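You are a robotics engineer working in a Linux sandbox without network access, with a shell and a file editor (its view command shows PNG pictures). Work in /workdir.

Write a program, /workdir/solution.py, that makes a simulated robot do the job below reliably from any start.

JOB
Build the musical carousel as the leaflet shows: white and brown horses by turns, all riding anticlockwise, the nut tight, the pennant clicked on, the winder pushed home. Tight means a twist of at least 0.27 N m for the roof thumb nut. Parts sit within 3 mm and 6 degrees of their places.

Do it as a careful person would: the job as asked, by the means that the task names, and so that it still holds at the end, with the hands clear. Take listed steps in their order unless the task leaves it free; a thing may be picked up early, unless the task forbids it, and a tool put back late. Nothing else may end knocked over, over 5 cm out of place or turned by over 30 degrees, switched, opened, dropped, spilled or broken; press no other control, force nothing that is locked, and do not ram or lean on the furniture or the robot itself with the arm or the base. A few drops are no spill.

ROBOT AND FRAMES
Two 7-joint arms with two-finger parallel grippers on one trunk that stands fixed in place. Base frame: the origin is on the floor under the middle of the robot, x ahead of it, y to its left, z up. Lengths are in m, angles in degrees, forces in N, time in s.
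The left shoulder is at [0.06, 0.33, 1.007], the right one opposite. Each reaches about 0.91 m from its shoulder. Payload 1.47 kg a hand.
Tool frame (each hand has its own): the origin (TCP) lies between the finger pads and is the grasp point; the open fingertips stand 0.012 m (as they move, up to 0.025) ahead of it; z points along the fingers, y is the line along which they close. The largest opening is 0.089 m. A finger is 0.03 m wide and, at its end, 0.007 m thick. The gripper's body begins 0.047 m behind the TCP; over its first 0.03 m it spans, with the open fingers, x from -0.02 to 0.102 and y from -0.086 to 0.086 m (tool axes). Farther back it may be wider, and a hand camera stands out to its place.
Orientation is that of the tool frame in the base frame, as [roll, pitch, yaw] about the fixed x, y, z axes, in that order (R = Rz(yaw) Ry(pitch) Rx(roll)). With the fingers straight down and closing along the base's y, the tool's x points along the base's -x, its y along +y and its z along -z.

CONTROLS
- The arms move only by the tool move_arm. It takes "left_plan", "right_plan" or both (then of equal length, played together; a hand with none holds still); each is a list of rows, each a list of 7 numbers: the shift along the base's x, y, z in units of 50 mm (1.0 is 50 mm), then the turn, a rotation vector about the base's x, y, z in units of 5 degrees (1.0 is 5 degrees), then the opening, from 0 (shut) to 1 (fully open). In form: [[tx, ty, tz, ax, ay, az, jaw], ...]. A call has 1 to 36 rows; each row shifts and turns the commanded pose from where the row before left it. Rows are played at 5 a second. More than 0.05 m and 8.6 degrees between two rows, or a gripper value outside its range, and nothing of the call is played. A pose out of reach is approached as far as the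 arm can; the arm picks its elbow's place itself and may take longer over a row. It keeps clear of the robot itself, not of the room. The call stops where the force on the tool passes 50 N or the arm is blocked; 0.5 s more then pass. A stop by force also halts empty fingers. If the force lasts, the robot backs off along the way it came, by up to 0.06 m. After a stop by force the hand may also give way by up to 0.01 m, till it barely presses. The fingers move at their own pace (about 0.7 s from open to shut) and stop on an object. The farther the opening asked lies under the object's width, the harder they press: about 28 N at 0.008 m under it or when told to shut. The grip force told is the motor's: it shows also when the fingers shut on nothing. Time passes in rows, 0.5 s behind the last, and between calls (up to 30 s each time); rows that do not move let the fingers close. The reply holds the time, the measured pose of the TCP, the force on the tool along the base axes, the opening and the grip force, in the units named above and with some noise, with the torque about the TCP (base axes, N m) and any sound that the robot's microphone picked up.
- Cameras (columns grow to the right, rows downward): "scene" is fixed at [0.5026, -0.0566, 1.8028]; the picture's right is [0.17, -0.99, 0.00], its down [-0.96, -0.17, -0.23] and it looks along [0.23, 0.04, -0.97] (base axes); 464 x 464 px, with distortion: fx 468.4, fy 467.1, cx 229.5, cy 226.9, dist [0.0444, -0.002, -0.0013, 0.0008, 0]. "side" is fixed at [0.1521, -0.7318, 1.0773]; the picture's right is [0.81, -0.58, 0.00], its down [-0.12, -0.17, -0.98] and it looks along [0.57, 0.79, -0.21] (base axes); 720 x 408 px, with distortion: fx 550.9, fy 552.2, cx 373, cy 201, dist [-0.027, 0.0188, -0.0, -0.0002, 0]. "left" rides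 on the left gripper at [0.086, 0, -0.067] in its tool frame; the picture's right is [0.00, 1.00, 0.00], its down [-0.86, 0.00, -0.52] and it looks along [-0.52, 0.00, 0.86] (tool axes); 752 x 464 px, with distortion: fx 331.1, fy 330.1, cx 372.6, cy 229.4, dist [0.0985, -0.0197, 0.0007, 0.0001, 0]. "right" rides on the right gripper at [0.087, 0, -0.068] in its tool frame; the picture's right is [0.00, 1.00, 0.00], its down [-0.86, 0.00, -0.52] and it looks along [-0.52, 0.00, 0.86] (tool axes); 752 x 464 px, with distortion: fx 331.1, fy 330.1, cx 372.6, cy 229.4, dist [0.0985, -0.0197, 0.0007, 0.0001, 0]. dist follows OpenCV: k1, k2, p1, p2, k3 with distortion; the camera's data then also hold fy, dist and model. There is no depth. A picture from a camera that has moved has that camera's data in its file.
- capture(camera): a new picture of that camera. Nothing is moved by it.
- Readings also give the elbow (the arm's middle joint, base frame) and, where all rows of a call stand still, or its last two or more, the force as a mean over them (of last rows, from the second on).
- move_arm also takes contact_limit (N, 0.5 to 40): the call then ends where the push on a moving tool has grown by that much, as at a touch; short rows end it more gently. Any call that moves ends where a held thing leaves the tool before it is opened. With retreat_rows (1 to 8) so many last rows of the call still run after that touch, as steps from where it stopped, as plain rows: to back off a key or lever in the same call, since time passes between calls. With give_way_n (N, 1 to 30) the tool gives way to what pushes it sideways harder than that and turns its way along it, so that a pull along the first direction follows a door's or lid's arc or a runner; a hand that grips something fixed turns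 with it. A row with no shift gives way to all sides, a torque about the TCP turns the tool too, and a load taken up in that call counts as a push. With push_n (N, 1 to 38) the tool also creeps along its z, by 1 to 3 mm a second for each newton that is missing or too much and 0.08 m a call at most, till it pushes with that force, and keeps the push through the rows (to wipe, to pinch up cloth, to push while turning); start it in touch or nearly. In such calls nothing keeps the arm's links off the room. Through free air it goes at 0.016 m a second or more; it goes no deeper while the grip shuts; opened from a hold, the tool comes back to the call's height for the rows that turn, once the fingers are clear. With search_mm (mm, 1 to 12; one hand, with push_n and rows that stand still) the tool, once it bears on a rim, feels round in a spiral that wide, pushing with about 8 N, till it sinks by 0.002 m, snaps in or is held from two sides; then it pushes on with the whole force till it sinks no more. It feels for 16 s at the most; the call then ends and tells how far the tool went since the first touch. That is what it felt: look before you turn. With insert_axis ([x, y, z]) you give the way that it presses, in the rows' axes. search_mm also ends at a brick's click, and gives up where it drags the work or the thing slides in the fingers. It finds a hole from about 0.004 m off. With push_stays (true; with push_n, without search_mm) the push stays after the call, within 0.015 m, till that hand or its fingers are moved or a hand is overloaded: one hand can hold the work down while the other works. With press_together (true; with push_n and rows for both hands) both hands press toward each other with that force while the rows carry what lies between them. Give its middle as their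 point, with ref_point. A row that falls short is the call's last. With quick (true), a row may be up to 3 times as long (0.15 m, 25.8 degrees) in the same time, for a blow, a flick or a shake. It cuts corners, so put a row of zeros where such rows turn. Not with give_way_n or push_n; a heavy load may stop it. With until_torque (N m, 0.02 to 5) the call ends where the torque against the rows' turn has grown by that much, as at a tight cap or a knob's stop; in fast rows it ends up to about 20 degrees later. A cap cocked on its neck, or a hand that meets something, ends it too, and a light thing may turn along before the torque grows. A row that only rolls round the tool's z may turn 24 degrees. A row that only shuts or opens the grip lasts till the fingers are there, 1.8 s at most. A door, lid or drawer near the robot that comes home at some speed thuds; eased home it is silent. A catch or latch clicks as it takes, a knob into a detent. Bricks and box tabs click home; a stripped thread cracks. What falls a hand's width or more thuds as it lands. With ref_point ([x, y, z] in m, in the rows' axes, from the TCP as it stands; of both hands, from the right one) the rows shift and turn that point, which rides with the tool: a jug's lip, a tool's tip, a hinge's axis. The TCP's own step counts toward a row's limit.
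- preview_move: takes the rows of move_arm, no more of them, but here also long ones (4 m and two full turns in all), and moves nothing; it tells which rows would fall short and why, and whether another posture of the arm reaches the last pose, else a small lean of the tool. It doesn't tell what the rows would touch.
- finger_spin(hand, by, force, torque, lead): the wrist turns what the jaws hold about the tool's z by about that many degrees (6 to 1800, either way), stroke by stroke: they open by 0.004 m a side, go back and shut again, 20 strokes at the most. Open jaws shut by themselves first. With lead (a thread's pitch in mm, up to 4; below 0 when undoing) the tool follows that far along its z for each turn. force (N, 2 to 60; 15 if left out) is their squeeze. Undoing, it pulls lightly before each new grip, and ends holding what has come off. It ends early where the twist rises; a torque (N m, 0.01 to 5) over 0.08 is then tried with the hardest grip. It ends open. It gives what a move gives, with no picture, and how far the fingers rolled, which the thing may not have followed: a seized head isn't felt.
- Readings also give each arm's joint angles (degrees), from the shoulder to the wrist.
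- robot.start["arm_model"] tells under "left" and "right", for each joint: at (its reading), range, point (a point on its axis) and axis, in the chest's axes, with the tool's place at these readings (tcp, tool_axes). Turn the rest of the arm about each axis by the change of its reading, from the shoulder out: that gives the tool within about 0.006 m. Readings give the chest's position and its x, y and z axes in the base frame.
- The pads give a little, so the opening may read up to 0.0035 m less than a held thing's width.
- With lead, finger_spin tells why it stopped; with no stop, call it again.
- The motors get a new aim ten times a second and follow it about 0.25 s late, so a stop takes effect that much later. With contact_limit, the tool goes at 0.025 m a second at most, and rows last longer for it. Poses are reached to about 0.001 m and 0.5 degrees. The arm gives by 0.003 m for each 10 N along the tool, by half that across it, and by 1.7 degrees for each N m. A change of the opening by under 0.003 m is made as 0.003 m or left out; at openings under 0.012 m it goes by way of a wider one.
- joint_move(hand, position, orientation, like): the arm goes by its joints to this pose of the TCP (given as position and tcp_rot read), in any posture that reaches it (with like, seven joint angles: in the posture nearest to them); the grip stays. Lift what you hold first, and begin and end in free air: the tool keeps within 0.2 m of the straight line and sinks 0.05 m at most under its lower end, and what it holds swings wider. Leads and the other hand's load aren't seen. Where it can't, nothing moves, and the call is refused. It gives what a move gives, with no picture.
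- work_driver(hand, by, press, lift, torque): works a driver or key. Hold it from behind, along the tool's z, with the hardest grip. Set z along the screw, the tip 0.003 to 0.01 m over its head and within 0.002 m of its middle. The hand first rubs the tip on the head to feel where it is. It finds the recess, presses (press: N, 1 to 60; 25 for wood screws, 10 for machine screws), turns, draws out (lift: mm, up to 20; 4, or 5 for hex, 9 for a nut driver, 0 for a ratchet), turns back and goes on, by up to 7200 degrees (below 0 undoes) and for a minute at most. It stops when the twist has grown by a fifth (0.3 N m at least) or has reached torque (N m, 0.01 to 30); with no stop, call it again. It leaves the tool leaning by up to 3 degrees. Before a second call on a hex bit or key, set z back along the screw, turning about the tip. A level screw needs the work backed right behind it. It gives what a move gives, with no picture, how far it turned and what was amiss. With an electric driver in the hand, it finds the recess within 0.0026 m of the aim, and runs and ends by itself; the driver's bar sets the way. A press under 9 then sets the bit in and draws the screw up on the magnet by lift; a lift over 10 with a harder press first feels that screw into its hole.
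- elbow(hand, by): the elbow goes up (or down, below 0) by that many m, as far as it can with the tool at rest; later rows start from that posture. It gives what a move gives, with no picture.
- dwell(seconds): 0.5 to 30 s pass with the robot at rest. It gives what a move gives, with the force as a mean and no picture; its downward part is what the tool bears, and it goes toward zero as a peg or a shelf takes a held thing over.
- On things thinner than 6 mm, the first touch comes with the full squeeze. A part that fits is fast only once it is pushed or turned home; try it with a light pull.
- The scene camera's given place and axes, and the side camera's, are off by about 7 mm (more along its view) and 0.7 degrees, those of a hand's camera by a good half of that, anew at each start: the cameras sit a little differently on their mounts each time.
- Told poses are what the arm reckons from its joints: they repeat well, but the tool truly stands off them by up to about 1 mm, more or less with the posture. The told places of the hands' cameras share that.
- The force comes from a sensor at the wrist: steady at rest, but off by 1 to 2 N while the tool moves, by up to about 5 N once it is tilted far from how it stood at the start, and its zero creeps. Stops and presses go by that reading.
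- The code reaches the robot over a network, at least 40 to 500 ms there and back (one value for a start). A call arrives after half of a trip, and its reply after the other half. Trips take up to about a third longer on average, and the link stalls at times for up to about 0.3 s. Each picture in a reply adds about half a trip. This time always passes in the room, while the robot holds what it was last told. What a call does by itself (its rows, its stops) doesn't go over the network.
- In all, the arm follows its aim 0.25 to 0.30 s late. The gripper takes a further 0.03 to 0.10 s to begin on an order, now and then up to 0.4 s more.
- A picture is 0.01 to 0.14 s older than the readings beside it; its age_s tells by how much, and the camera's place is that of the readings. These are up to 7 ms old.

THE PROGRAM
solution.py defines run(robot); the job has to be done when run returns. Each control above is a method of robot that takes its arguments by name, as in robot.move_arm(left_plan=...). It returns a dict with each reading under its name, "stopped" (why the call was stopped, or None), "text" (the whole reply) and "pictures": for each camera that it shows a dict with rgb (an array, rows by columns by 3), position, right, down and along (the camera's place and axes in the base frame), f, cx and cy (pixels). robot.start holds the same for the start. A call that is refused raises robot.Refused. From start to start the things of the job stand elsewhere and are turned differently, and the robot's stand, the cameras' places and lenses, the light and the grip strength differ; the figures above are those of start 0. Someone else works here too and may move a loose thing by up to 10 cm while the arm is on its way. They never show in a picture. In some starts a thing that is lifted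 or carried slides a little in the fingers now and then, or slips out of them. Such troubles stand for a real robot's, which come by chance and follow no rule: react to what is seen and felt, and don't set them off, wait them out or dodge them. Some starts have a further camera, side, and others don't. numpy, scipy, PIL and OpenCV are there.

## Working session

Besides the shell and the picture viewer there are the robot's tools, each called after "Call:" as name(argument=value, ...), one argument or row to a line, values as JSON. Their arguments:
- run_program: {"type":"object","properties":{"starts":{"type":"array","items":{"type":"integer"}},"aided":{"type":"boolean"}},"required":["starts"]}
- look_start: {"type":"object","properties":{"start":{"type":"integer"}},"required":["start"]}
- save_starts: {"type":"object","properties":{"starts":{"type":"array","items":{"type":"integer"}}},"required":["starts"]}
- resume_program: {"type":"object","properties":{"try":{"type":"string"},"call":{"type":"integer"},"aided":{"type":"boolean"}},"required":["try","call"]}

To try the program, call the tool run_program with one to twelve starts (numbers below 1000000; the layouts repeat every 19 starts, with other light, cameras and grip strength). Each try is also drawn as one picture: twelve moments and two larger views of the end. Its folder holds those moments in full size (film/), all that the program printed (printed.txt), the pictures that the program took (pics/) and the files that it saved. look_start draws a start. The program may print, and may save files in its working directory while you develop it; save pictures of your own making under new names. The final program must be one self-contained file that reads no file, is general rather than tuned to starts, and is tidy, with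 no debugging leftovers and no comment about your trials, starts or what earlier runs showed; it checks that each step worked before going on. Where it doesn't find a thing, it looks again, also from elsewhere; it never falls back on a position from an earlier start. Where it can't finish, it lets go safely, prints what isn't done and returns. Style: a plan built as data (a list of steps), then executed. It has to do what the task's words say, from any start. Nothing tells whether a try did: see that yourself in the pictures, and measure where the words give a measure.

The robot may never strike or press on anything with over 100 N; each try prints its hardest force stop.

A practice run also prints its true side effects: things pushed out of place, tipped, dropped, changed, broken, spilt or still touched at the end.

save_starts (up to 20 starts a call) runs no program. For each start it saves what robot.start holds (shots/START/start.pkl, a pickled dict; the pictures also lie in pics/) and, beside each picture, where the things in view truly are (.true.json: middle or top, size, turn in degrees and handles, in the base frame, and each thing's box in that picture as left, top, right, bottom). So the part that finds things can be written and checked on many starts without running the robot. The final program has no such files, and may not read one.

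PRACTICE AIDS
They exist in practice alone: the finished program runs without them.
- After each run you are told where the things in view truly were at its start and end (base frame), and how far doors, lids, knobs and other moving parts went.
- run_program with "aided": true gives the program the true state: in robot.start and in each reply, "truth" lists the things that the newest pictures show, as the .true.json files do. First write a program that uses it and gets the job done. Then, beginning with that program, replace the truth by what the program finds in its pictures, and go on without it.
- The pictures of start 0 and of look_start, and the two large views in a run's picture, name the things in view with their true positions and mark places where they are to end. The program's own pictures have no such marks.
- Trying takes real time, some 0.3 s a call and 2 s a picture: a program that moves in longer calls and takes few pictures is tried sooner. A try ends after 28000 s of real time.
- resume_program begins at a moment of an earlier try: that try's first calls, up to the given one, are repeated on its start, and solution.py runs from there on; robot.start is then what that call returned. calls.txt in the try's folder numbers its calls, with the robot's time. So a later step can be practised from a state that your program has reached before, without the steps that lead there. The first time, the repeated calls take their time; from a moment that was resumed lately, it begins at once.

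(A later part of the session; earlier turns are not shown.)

```bash
cd /workdir; ls; wc -l src/*
```

```text
build.py
col.py
colours.pkl
dev.py
devtail.py
dims.py
dims_src.py
ed.py
exp
fin.py
fit004.pkl
hs.py
lg.sh
off.py
old
pics
runs
sg.py
sh.py
shots
si.py
solution.py
src
st.sh
start0
sw.py
t10.py
t11.py
t12.py
t13.py
t14.py
t15.py
t16.py
t17.py
t18.py
t19.py
t2.py
t20.py
t21.py
t22.py
t23.py
t5.py
t6.py
t7.py
t8.py
t9.py
tl.py
tr.py
v
vw.py
   265 src/a_geom.py
   134 src/b_kit.py
   401 src/c_vision.py
   312 src/d_arm.py
   279 src/e_bench.py
   107 src/f_grip.py
   498 src/g_steps.py
    47 src/y_plan.py
    32 src/z_run.py
  2075 total
```

```bash
cd /workdir; cat src/g_steps.py src/y_plan.py src/z_run.py
```

```text
# ---------------------------------------------------------------- the steps

PITCH, THREAD = 1 * MM, 6.6 * MM
SNUG, TIGHT, AMPLE = 0.12, 0.27, 0.36
HEAVIEST = 3
CENTRED, RIDING = (6, 6, 3), (10, 10, 4)
PLATFORM_SEAT = shift(z=55 * MM) @ turn(z=-90)
LEAN_FORWARD = shift(z=6 * MM) @ turn(y=2.5, z=-1) @ shift(z=-6 * MM)


@dataclass
class Step:
    """An action on a part, whose seat is entered for `depth` mm against `way`; both are in the base's frame.

    Once it sits, the hand turns with it about the base's axis by `wheel` degrees.
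    """
    action: Callable
    part: str
    base: str
    seat: np.ndarray
    depth: float
    grips: list
    way: tuple = (0, 0, 1)
    wheel: int = 0

    def __str__(self):
        return f"{self.action.__name__.replace('_', ' ')} the {self.part}"

    def seats(self, part, base):
        """The seat with its cost, turned in ways that make no difference to the part; best as it came."""
        lying = yaw_of(part.pose) - yaw_of(base.pose @ self.seat if part.parent else base.pose)
        nearest = lying - wrap(lying, part.period) if part.period else lying
        return [(4 * abs(count), self.seat @ turn(z=nearest + count * (part.period or 30)))
                for count in ((0, -1, 1) if part.period < 360 else (0,))]

    def before(self, seat, gap=6):
        """The part's pose `gap` mm short of where it begins to go in."""
        return shift(*np.array(self.way) * (self.depth + gap) * MM) @ seat


class Detour(Step):
    """Sets a part down on the board so that it can be taken better; its `seat` is a list of costs and poses."""

    def seats(self, part, base):
        return [(cost, inv(base.pose) @ pose) for cost, pose in self.seat]


def detours(bench, step):
    """The step that stands an awkwardly lying part up as it came, and the one that first lays it in the open."""
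    part, yaws = bench.named(step.part), range(-150, 181, 30)
    others = [thing for thing in bench.things[1:] if thing is not part]
    tree = KDTree(np.concatenate([apply(thing.pose, thing.surface)[:, :2] for thing in others]))
    places, home = bench.felt_grid(-0.03, 0.01).reshape(-1, 3), bench.board.pose if part.home is None else part.home
    room, spots = tree.query(places[:, :2])[0] - np.abs(places[:, 0] - 0.64) / 4, []
    for _ in range(8):
        spots.append(shift(*(places[room.argmax()] - home[:3, 3])[:2]) @ home)
        room[norm(places - spots[-1][:3, 3]) < 0.06] = -1

    def clear(seats):
        return [(cost, seat) for cost, seat in seats if tree.query(apply(seat, part.surface)[:, :2])[0].min() > 8 * MM]

    def useful(spot):
        lying, part.pose = part.pose, spot
        try:
            return choose_grip(bench, step, bench.hands)
        except NoGrip:
            return None
        finally:
            part.pose = lying

    tilt, axis, choices = tilt_of(part.pose), unit(np.cross(part.pose[2, :3], UP)), grips_as_it_lies(part)
    if part.stand:
        feet = np.array([thing.pose[:3, 3] for thing in others if isinstance(thing, Part) and not thing.fallen])
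        seats = [(abs(yaw) / 45, stand.pose @ shift(z=part.raised) @ turn(z=yaw))
                 for stand in bench.stands if stand.solids is part.stand and norm(feet - stand.pose[:3, 3]).min() > 0.01
                 for yaw in (yaws if part.stand is HOLDER else [0])]
    else:
        leans = [lean for lean in (0, 8, 16, 24) if lean <= tilt / 2] + [90] * int(tilt > 140)
        seats = clear((min(lean, 50) / 10 + abs(yaw) / 45 * (part.period == 360) + 3 * norm((spot - home)[:3, 3]),
                       spot @ turn(z=yaw) @ part.resting(turn(*lean * axis)))
                      for spot in filter(useful, (home, *spots)) for yaw in yaws for lean in leans)
    yield Detour(Task.set_down, part.name, "board", seats, 13 * (part.stand is HOLDER), choices)
    seats = clear((2 + rank / 4, spot @ turn(z=yaw) @ part.resting(turn(*90 * (tilt > 30) * axis)))
                  for rank, spot in enumerate(spots[:5]) if norm(spot[:3, 3] - part.middle) > 0.04 for yaw in yaws)
    yield Detour(Task.set_down, part.name, "board", seats, 0, choices)


class Task:
    """One go at a step, which may use the share `leeway` of the job's tolerances."""

    def __init__(self, bench, step, leeway=1.0):
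        self.bench, self.step, self.leeway = bench, step, leeway
        self.part, self.base, self.drum = map(bench.named, (step.part, step.base, "drum"))
        self.seat, self.hand, self.watcher, self.grip, self.came_from = step.seat, None, None, None, None

    @property
    def goal(self):
        return self.base.pose @ self.seat

    @property
    def way(self):
        return self.base.pose[:3, :3] @ self.step.way

    @property
    def to_go(self):
        return (self.part.pose[:3, 3] - self.goal[:3, 3]) @ self.way

    @property
    def entered(self):
        beside = norm((self.part.pose - self.goal)[:3, 3] - self.to_go * self.way)
        return beside < 5 * MM and self.to_go < (self.step.depth - 4) * MM

    def advance(self, distance, **options):
        return self.hand.move(shift(*-self.way * distance) @ self.hand.pose, **options)

    def before(self, gap=6):
        """The tool's pose that has the part `gap` mm short of where it begins to go in."""
        return self.hand.bringing(self.base.pose @ self.step.before(self.seat, gap))

    def attempt(self):
        for part in (self.drum, self.part):
            if part.pose is None:
                raise Trouble(f"the {part.name} is not to be found")
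        try:
            self.step.action(self)
        except Trouble:
            checkpoint("trouble")
            with suppress(Trouble):
                self.give_up()
            raise

    # ------------------------------------------------------------ taking and leaving

    def unroll(self):
        """Takes a winder in its bush as lying level, so that the fingers come to it level."""
        if self.step.seat is IN_BUSH and self.part.parent:
            self.part.local = shift(self.to_go) @ IN_BUSH

    def choose(self, *hands):
        self.unroll()
        self.hand, self.grip, self.seat = choose_grip(self.bench, self.step, hands)
        self.watcher = self.bench.other(self.hand)
        log("STEP", self.step, self.hand.side, "heading %.0f tilt %.0f" % (heading_of(self.grip.tool), 180 - tilt_of(self.grip.tool)), fmt(self.grip.tool))

    def reach(self):
        """Looks at the part from near, and brings the open fingers round it."""
        bench, hand, part, grip = self.bench, self.hand, self.part, self.grip
        if not self.watcher.held:
            bench.park(self.watcher)
        hand.opening = max(grip.wide, 0.05)
        bench.travel(hand, part.pose @ grip.tool @ BACK_OFF)
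        was = part.pose
        view = bench.look(hand, part, self.drum)
        log("TAKE", part.name, fmt(inv(was) @ part.pose), "err", fmt(inv(hand.told) @ hand.pose), scores(bench, [view])); near(part)
        bench.expect_all_in_place([view])
        self.unroll()
        hand.opening = grip.wide
        hand.move(part.pose @ grip.tool @ shift(z=-0.035), pace=0.01)
        if not hand.feel(part.pose @ grip.tool):
            raise Trouble(f"the fingers met something beside the {part.name}")
        hand.settle(part.pose @ grip.tool)

    def squeeze(self):
        self.hand.jaws(0)
        if not -4 * MM < self.hand.width - self.grip.width < 2.5 * MM:
            raise Trouble(f"the fingers didn't get hold of the {self.part.name}")

    def grasp(self):
        """Takes hold of the part; gives the force on the hand while it was still empty."""
        self.reach()
        idle = self.hand.read("force")
        self.squeeze()
        self.hand.held, self.hand.gripped = self.part, self.hand.width
        return idle

    def carry(self):
        """Takes the part and brings it before its seat, where the other hand looks on."""
        idle = self.grasp()
        hand, part = self.hand, self.part
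        off = inv(hand.pose) @ part.pose @ self.grip.tool
        self.came_from, part.parent = part.pose, hand
        part.local = shift(off[0, 3], 0, off[2, 3]) @ turn(y=rotvec(off)[1]) @ inv(self.grip.tool)
        if not self.entered:
            hand.move(shift(z=0.025) @ hand.pose, pace=0.008)
            if (idle - hand.read("force"))[2] > HEAVIEST:
                raise Trouble(f"the {part.name} is caught on something")
            self.bench.travel(hand, self.before())
        self.bench.watch(self.watcher, part.pose[:3, 3])
        checkpoint("lined " + part.name)

    def fetch(self):
        """Chooses a grip and carries the part; one that lies awkwardly is first set down better."""
        for _ in range(4):
            with suppress(NoGrip):
                self.choose(*self.bench.hands)
                return self.carry()
            if self.part.parent:
                self.judge(0)
            for step in detours(self.bench, self.step):
                with suppress(NoGrip):
                    detour = Task(self.bench, step)
                    detour.choose(*self.bench.hands)
                    detour.attempt()
                    break
            else:
                break
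        raise NoGrip(f"no hand can take the {self.part.name} as it lies")

    def let_go(self):
        self.hand.held = None
        self.hand.jaws(self.grip.loose)
        self.hand.move(self.hand.pose @ BACK_OFF, pace=0.015, pause=2)

    def leave(self, **limits):
        """Lets go and checks in the pictures that the part sits in its place."""
        self.part.attach(self.base)
        self.let_go()
        if not self.seen_seated():
            raise Trouble(f"the {self.part.name} isn't to be seen in its place")
        self.judge(self.leeway, **limits)

    def seen_seated(self, presumed=False):
        """Finds the part in its seat with both hands' cameras; if it isn't there, it counts as loose."""
        bench, part, believed = self.bench, self.part, self.part.pose
        part.parent, part.local = self.base, self.step.seat
        views = [bench.look(each, self.drum, self.base) for each in bench.hands]
        if agreement(views, self.drum, bench.things) < FAINT:
            refit(views, self.drum, bench.things)
        refit(views, part, bench.things)
        for _ in range(2):
            fit(views, [part], [Free(part, 2, (2, 2, 4 * bool(part.period)))], bench.things, (6, 3, 2))
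        log("LEFT", part.name, fmt(inv(self.step.seat) @ part.local), scores(bench, views)); near(part, self.base)
        if has_gone(views, part, bench.things) if presumed else agreement(views, part, bench.things) < SEEN:
            part.parent, part.local = None, believed
        return bool(part.parent)

    def inspect(self):
        """Looks for the part in its seat from two sides."""
        for hand in self.bench.hands:
            self.bench.watch(hand, apply(self.goal, self.part.surface.mean(axis=0)))
        return self.seen_seated(presumed=self.part.parent is self.base)

    def take_stock(self):
        """After a mishap: frees the hands, looks for the part in its seat and then over all the board."""
        self.bench.stand_back()
        if self.drum.pose is not None:
            self.inspect()
            self.bench.stand_back()
        self.bench.review()

    def judge(self, leeway, shifts=3, turns=6):
        """Holds the part against a share of these limits: mm along its own axes, and degrees about them."""
        off = inv(self.step.seat) @ self.part.local
        distance, angle = off[:3, 3] / MM, rotvec(off)
        share = max(norm(distance / shifts), norm(angle / turns))
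        if share > leeway:
            raise Shortfall(f"the {self.part.name} sits {norm(distance):.1f} mm and {norm(angle):.1f} degrees off",
                            bearable=share < 1)

    def give_up(self):
        """Sets a part that is still held down where it came from, unless it is in its seat already."""
        hand, part = self.hand, self.part
        if hand and part.parent is hand:
            try:
                if not self.entered and self.withdraw(0.012):
                    self.bench.travel(hand, hand.bringing(shift(z=0.02) @ self.came_from))
                    hand.feel(hand.bringing(self.came_from))
            finally:
                part.attach(None)

    # ------------------------------------------------------------ finding the way in

    def sight(self):
        """Finds the held part and its base in the pictures of both hands."""
        bench, part, base = self.bench, self.part, self.base
        was, base_was = part.local, base.pose
        views = [bench.look(each, self.drum) for each in (self.hand, self.watcher)]
        refit(views, part, bench.things)
        fit(views, [base], [base.free(0.3)], bench.things, (10, 6, 3))
        fit(views, [part, base], [part.free(0.5), base.free(0.3), Free(views[1], 0.3, 0)], bench.things, (3, 2))
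        log("SIGHT", fmt(inv(was) @ part.local), "base", fmt(inv(base_was) @ base.pose), [round(float(agreement([v], p, bench.things)), 2) for p in (part, base) for v in views]); near(part)

    def line_up(self):
        """Brings the part right before the mouth of its seat, or square with it if it is in already."""
        hand = self.hand
        self.sight()
        if hand.clearance(hand.bringing(self.goal), hand.width, self.bench.obstacles(hand, [self.watcher])) < 0.5 * MM:
            raise Trouble(f"the {self.part.name} has shifted too far in the fingers")
        gap = self.to_go / MM - self.step.depth if self.entered else 2.5
        hand.settle(self.before(gap), self.part.local[:3, 3])

    def enter(self):
        """Sets the part into the mouth of its seat; where it lands on the rim, aims anew and feels round."""
        for tries in range(1, 13):
            self.line_up()
            if not self.entered:
                self.advance(self.to_go - (self.step.depth - 4.7) * MM, pace=0.0015, contact_limit=1.5, pause=1)
            log("PECK", fmt(inv(self.goal) @ self.part.pose))
            for _ in range(3):
                if not self.entered:
                    self.advance(1.3 * MM, pace=0.0007)
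                    log("COAX", fmt(inv(self.goal) @ self.part.pose), self.hand.read("force"))
            if tries % 4 == 0 and not self.entered:
                self.hand.play([STILL] * 2, push_n=2, search_mm=3, insert_axis=(-self.way).tolist())
                log("SEARCH", fmt(inv(self.goal) @ self.part.pose))
            if self.entered:
                return
            self.withdraw((self.step.depth + 6) * MM - self.to_go)
        raise Trouble(f"the {self.part.name} doesn't find its way in")

    def withdraw(self, distance):
        """Draws the part back from its seat; tells whether it came freely."""
        goal = shift(*self.way * distance) @ self.hand.pose
        self.advance(-2 * MM, pause=1)
        return self.hand.feel(goal)

    def lower(self):
        """Slides the part on till it touches its seat."""
        for _ in range(8):
            if self.to_go > 0.015:
                self.advance(min(self.to_go - 0.008, 0.06), pace=0.005, contact_limit=2.5, pause=2)
        for gap in (0, 1.5, 1.5, 2.5, 3.5, 3.5):
            if self.to_go < gap * MM:
                return
            self.advance(min(self.to_go, 0.015) + 3 * MM, pace=0.002, contact_limit=2.5, pause=2)
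            log("AT", fmt(inv(self.goal) @ self.part.pose))
        raise Trouble(f"the {self.part.name} sticks short of its seat")

    def twist(self, angle, axis, spin=8.0, pause=3, **options):
        """Turns the hand clockwise about the upright through a point."""
        count = int(np.ceil(abs(angle) / spin))
        return self.hand.play([[0, 0, 0, 0, 0, -angle / count / 5]] * count + [STILL] * pause,
                              ref_point=(axis - self.hand.pose[:3, 3]).tolist(), **options)

    # ------------------------------------------------------------ the actions

    def set_in(self):
        self.fetch()
        self.enter()
        self.lower()
        self.leave()

    def set_down(self):
        """Stands a part in a holder or sets it on the felt, and finds how it has settled there."""
        bench, part = self.bench, self.part
        self.carry()
        if self.step.depth:
            self.enter()
        else:
            self.line_up()
        self.lower()
        part.attach(None)
        part.fallen = tilt_of(part.pose) > 45
        if 5 < tilt_of(self.goal) < 45:
            part.pose = shift(*part.pose[:2, 3], bench.board.pose[2, 3]) @ turn(z=yaw_of(part.pose))
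        self.let_go()
        views = [bench.look(each) for each in bench.hands]
        if refit(views, part, bench.things) < SEEN:
            raise Trouble(f"the {part.name} didn't stay as it was set down")
        log("DOWN", part.name, fmt(part.pose), scores(bench, views)); near(part)

    def push_home(self):
        """Slides the winder in by small steps, till the light drum gives way with it."""
        self.fetch()
        for _ in range(4):
            if not self.entered:
                self.line_up()
            while self.to_go > -0.7 * MM:
                before, stride = self.to_go, np.clip(self.to_go + MM, 2 * MM, 3.5 * MM)
                self.advance(stride, pace=0.0009, pause=1)
                self.bench.look(self.watcher, self.drum)
                log("AT", fmt(inv(self.goal) @ self.part.pose), fmt(self.drum.pose))
                if before - self.to_go < stride / 4:
                    break
            if self.to_go < 1.5 * MM:
                return self.leave(turns=30)
            self.advance(self.to_go - (self.step.depth + 6) * MM, pace=0.005, pause=2)
        raise Trouble("the winder doesn't find its way in")

    def mount(self):
        """Sets a horse in and by it turns the platform square with the drum.

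        It is left leaning forward in its socket, since one that leans sideways swings round in time.
        """
        self.fetch()
        self.enter()
        self.lower()
        hand, platform = self.hand, self.base
        while platform.wheeled < self.step.wheel:
            self.twist(-30, platform.pose[:3, 3], spin=1.2, pause=0)
            platform.local, platform.wheeled = platform.local @ turn(z=30), platform.wheeled + 30
        self.sight()
        log("ASKEW", fmt(platform.local), fmt(inv(self.goal) @ self.part.pose))
        platform.local = shift(*platform.local[:2, 3]) @ PLATFORM_SEAT @ turn(z=platform.wheeled)
        hand.settle(hand.bringing(self.goal @ LEAN_FORWARD), self.part.local[:3, 3])
        self.leave(turns=RIDING)

    def straighten(self):
        """Mounts a horse anew if it has swung round while the others were mounted."""
        if not self.inspect():
            raise Trouble(f"the {self.part.name} has left its socket")
        try:
            self.judge(self.leeway, turns=RIDING)
        except Shortfall:
            self.mount()

    def screw_on(self):
        """Starts the nut on its thread and runs it down, stroke by stroke, till it is snug."""
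        self.fetch()
        hand, nut, seated = self.hand, self.part, self.goal[2, 3]
        pressing = dict(push_n=5, insert_axis=[0, 0, -1], until_torque=SNUG)
        self.enter()
        place = shift(z=min(self.to_go, THREAD)) @ self.goal
        axis, stroke = place[:3, 3], easy_stroke(hand, place, self.grip, 96)
        log("STROKE", axis * 1000, [round(heading_of(place @ p)) for p in stroke]); checkpoint("on thread")
        stops = bool(self.twist(-self.step.wheel, axis, spin=2.5, **pressing))
        hand.held, nut.parent, nut.local = None, self.drum, shift(z=axis[2] - seated) @ self.seat
        for _ in range(40):
            hand.jaws(self.grip.loose)
            hand.move(shift(z=3 * MM) @ hand.pose, pause=1)
            if stops > 2 * (axis[2] > seated + 2.5 * MM):
                log("SNUG", axis * 1000, fmt(self.drum.pose))
                return self.leave(shifts=CENTRED)
            hand.circle(axis, place @ stroke[-1])
            self.squeeze()
            start, spin = hand.pose, 8 if axis[2] > seated + 1.5 * MM else 3
            if self.twist(6 * len(stroke) - 6, axis, spin, **pressing):
                stops += 1
                continue
            # The hand gives way to the nut, so the stroke's fixed point is the spindle's true place.
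            motion, stops = hand.pose @ inv(start), 0
            axis[:2] += 0.7 * np.linalg.solve(np.eye(2) - motion[:2, :2], (apply(motion, axis) - axis)[:2])
            axis[2] = max(axis[2] + PITCH * yaw_of(motion) / 360, seated)
        raise Trouble("the nut doesn't come snug")

    def wring(self, axis):
        """Twists the nut by small steps, till the fingers have slipped by one of its flats; gives the torque."""
        hand, idle, twists = self.hand, [], [0]
        for _ in range(4):
            hand.play([STILL])
            idle.append(hand.torque_about(axis))
        hand.jaws(0)
        while 3 * len(twists) <= -self.step.wheel and np.mean(twists[-2:]) < AMPLE:
            self.twist(3, axis, pause=0)
            twists.append(hand.torque_about(axis) - np.mean(idle))
        log("TWISTS", np.array(twists), hand.read("grip_force"))
        self.twist(-2, axis, pause=0)
        hand.jaws(self.grip.wide)
        return np.convolve(twists, (0.5, 0.5)).max()

    def tighten(self):
        """Twists the nut tight, while the other hand holds the drum by its winder."""
        steady, nut, peak = Task(self.bench, HOLD_WINDER), self.part, 0
        steady.choose(*self.bench.hands)
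        steady.grasp()
        self.choose(steady.watcher)
        self.reach()
        for enough in (AMPLE, AMPLE - 0.03, TIGHT):
            peak = max(peak, self.wring(nut.pose[:3, 3]))
            self.bench.look(self.hand, self.drum); truth("nut", "l drum", "l roof")
            self.hand.circle(nut.pose[:3, 3], nut.pose @ self.grip.tool)
            if peak >= enough:
                break
        steady.let_go()
        self.leave(shifts=CENTRED)
        if peak < TIGHT:
            raise Shortfall(f"the fingers slip on the nut at {peak:.2f} N m")

    def click_on(self):
        """Presses on the pennant's shoulder, harder each time, till it is heard to snap on."""
        self.choose(*self.bench.hands)
        self.reach()
        hand = self.hand
        hand.jaws(self.grip.width)
        self.advance(6 * MM, pace=0.0015, contact_limit=2, pause=1)
        for force in (15, 27, 38, 38):
            hand.play([STILL] * 10, push_n=force, insert_axis=[0, 0, -1])
            clicked = any("snap" in each.heard for each in self.bench.hands)
            log("PRESS", force, clicked)
            if clicked:
                break
        hand.move(shift(z=0.004 + force * 0.7 * MM) @ hand.pose, pace=0.01, pause=1)
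        hand.move(self.part.pose @ self.grip.tool, pace=0.005, contact_limit=2)
        self.leave(shifts=CENTRED)
        if not clicked:
            raise Shortfall("the pennant doesn't click")

    def level(self):
        """Nudges the winder's wings with both fingers' slanting ends, which lays it level."""
        self.choose(*self.bench.hands)
        self.reach()
        self.bench.watch(self.watcher, self.part.pose[:3, 3])
        start = self.hand.pose
        self.advance(16 * MM, pace=0.001, contact_limit=2.5, pause=1)
        log("LEVEL", (self.hand.pose - start)[:3, 3] * 1000, self.hand.read("force"))
        self.hand.move(shift(z=8 * MM) @ self.hand.pose, pace=0.002)
        self.leave(turns=(5, 30, 30))

# ---------------------------------------------------------------- the plan

def on_spindle(height, seat=None):
    return shift(z=height * MM) if seat is None else seat, SPINDLE_TOP / MM - height


def in_socket(angle):
    """A horse's seat: seen from above, it heads anticlockwise round the platform."""
    return turn(z=angle) @ shift(SOCKET_RADIUS, 0, 4 * MM) @ turn(z=90), 12.3


def by_hub(height, tilts, inset=0):
    return grips(23.5, (0, 0, height), range(0, 360, 30), tilts, inset)


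BY_KNOB = [grip for height, tilt, inset in ((73, 20, 8), (72, 30, 4), (70, 40, 0), (71, 50, 0), (76, 20, 8), (76, 35, 2))
           for grip in grips(11.8, (0, 0, height), ALL_ROUND, (tilt, -tilt), inset, cost=height // 76, spare=5)]
BY_WINGS = [grip for x, z, tilt in ((26, -10, 16), (24, -11, 25), (23.7, -11, 26), (23.5, -11, 27), (21.5, -11, 35))
            for grip in grips(28, (x, 0, z), [180], [tilt])]
HOLD_WINDER = Step(Task.grasp, "winder", "drum", IN_BUSH, 0, BY_WINGS, way=(1, 0, 0))
PLAN = [
    Step(Task.set_in, "movement", "drum", shift(29.3 * MM, 0, 12 * MM), 7,
         grips(39.5, (3, 0, 11), (0, 180), (20, 25, 30, 35), play=(14, 5))),
    Step(Task.push_home, "winder", "drum", IN_BUSH, 18, BY_WINGS, way=(1, 0, 0)),
    Step(Task.set_in, "cover", "drum", *on_spindle(40), by_hub(5.7, [40])),
    Step(Task.set_in, "platform", "drum", *on_spindle(55, PLATFORM_SEAT), by_hub(6.5, [40])),
    Step(Task.mount, "first brown horse", "platform", *in_socket(90), BY_KNOB),
    Step(Task.mount, "second brown horse", "platform", *in_socket(270), BY_KNOB, wheel=90),
    Step(Task.mount, "first white horse", "platform", *in_socket(180), BY_KNOB),
    Step(Task.mount, "second white horse", "platform", *in_socket(0), BY_KNOB),
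    Step(Task.straighten, "first brown horse", "platform", *in_socket(90), BY_KNOB),
    Step(Task.straighten, "second brown horse", "platform", *in_socket(270), BY_KNOB),
    Step(Task.straighten, "first white horse", "platform", *in_socket(180), BY_KNOB),
    Step(Task.straighten, "second white horse", "platform", *in_socket(0), BY_KNOB),
    Step(Task.set_in, "column", "drum", *on_spindle(73),
         grips(25.5, (0, 0, 68), range(0, 360, 30), (30, 35, 40), inset=1)),
    Step(Task.set_in, "roof", "drum", *on_spindle(159), by_hub(27, (30, 40), inset=1)),
    Step(Task.screw_on, "nut", "drum", shift(z=200 * MM), 12.7, by_hub(2, [-25], inset=6), wheel=-45),
    Step(Task.tighten, "nut", "drum", shift(z=200 * MM), 0, grips(23.5, (0, 0, -2), range(0, 360, 5), [-60], inset=-10),
         wheel=-36),
    Step(Task.set_in, "pennant", "drum", shift(z=217.3 * MM), 6.7, grips(12.8, (0, 0, 1.5), range(15, 360, 30), (25, 35, 42), inset=2)),
    Step(Task.click_on, "pennant", "drum", shift(z=216 * MM), 0,
         grips(5, (0, 0, 16.5), (0, 180), (25, 30, 35, 40), play=(12, 12))),
    Step(Task.push_home, "winder", "drum", IN_BUSH, 18, BY_WINGS, way=(1, 0, 0)),
    Step(Task.level, "winder", "drum", IN_BUSH, 0, grips(14, (38, 0, -4), [180], [35], play=(0, 0)), way=(1, 0, 0)),
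]
LEEWAYS = (0.7, 0.75, 0.8, 0.85, 0.9, 1)


def carry_out(bench, step):
    """Does a step; after a mishap it takes stock and begins the step anew."""
    for leeway in LEEWAYS:
        try:
            return Task(bench, step, leeway).attempt()
        except Trouble as trouble:
            if isinstance(trouble, Shortfall) and trouble.bearable and leeway == 1:
                return None
            print(f"Once more, since {trouble}.")
            if not isinstance(trouble, Shortfall):
                with suppress(Trouble):
                    Task(bench, step).take_stock()
    return Task(bench, step).attempt()


def run(robot):
    bench, to_do = Bench(robot), list(PLAN)
    try:
        bench.survey(); bench.left = len(to_do); checkpoint("surveyed")
        for step in PLAN:
            try:
                carry_out(bench, step)
                to_do = [other for other in to_do if other is not step]; bench.left -= 1; checkpoint("done")
            except Shortfall as shortfall:
                print(f"Going on, though {shortfall}.")
    except (Trouble, robot.Refused) as trouble:
        print(f"Stopped, since {trouble}.")
    print(f"Not done: {', '.join(map(str, to_do))}." if to_do else "The carousel is built.")
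    bench.stand_back()
```

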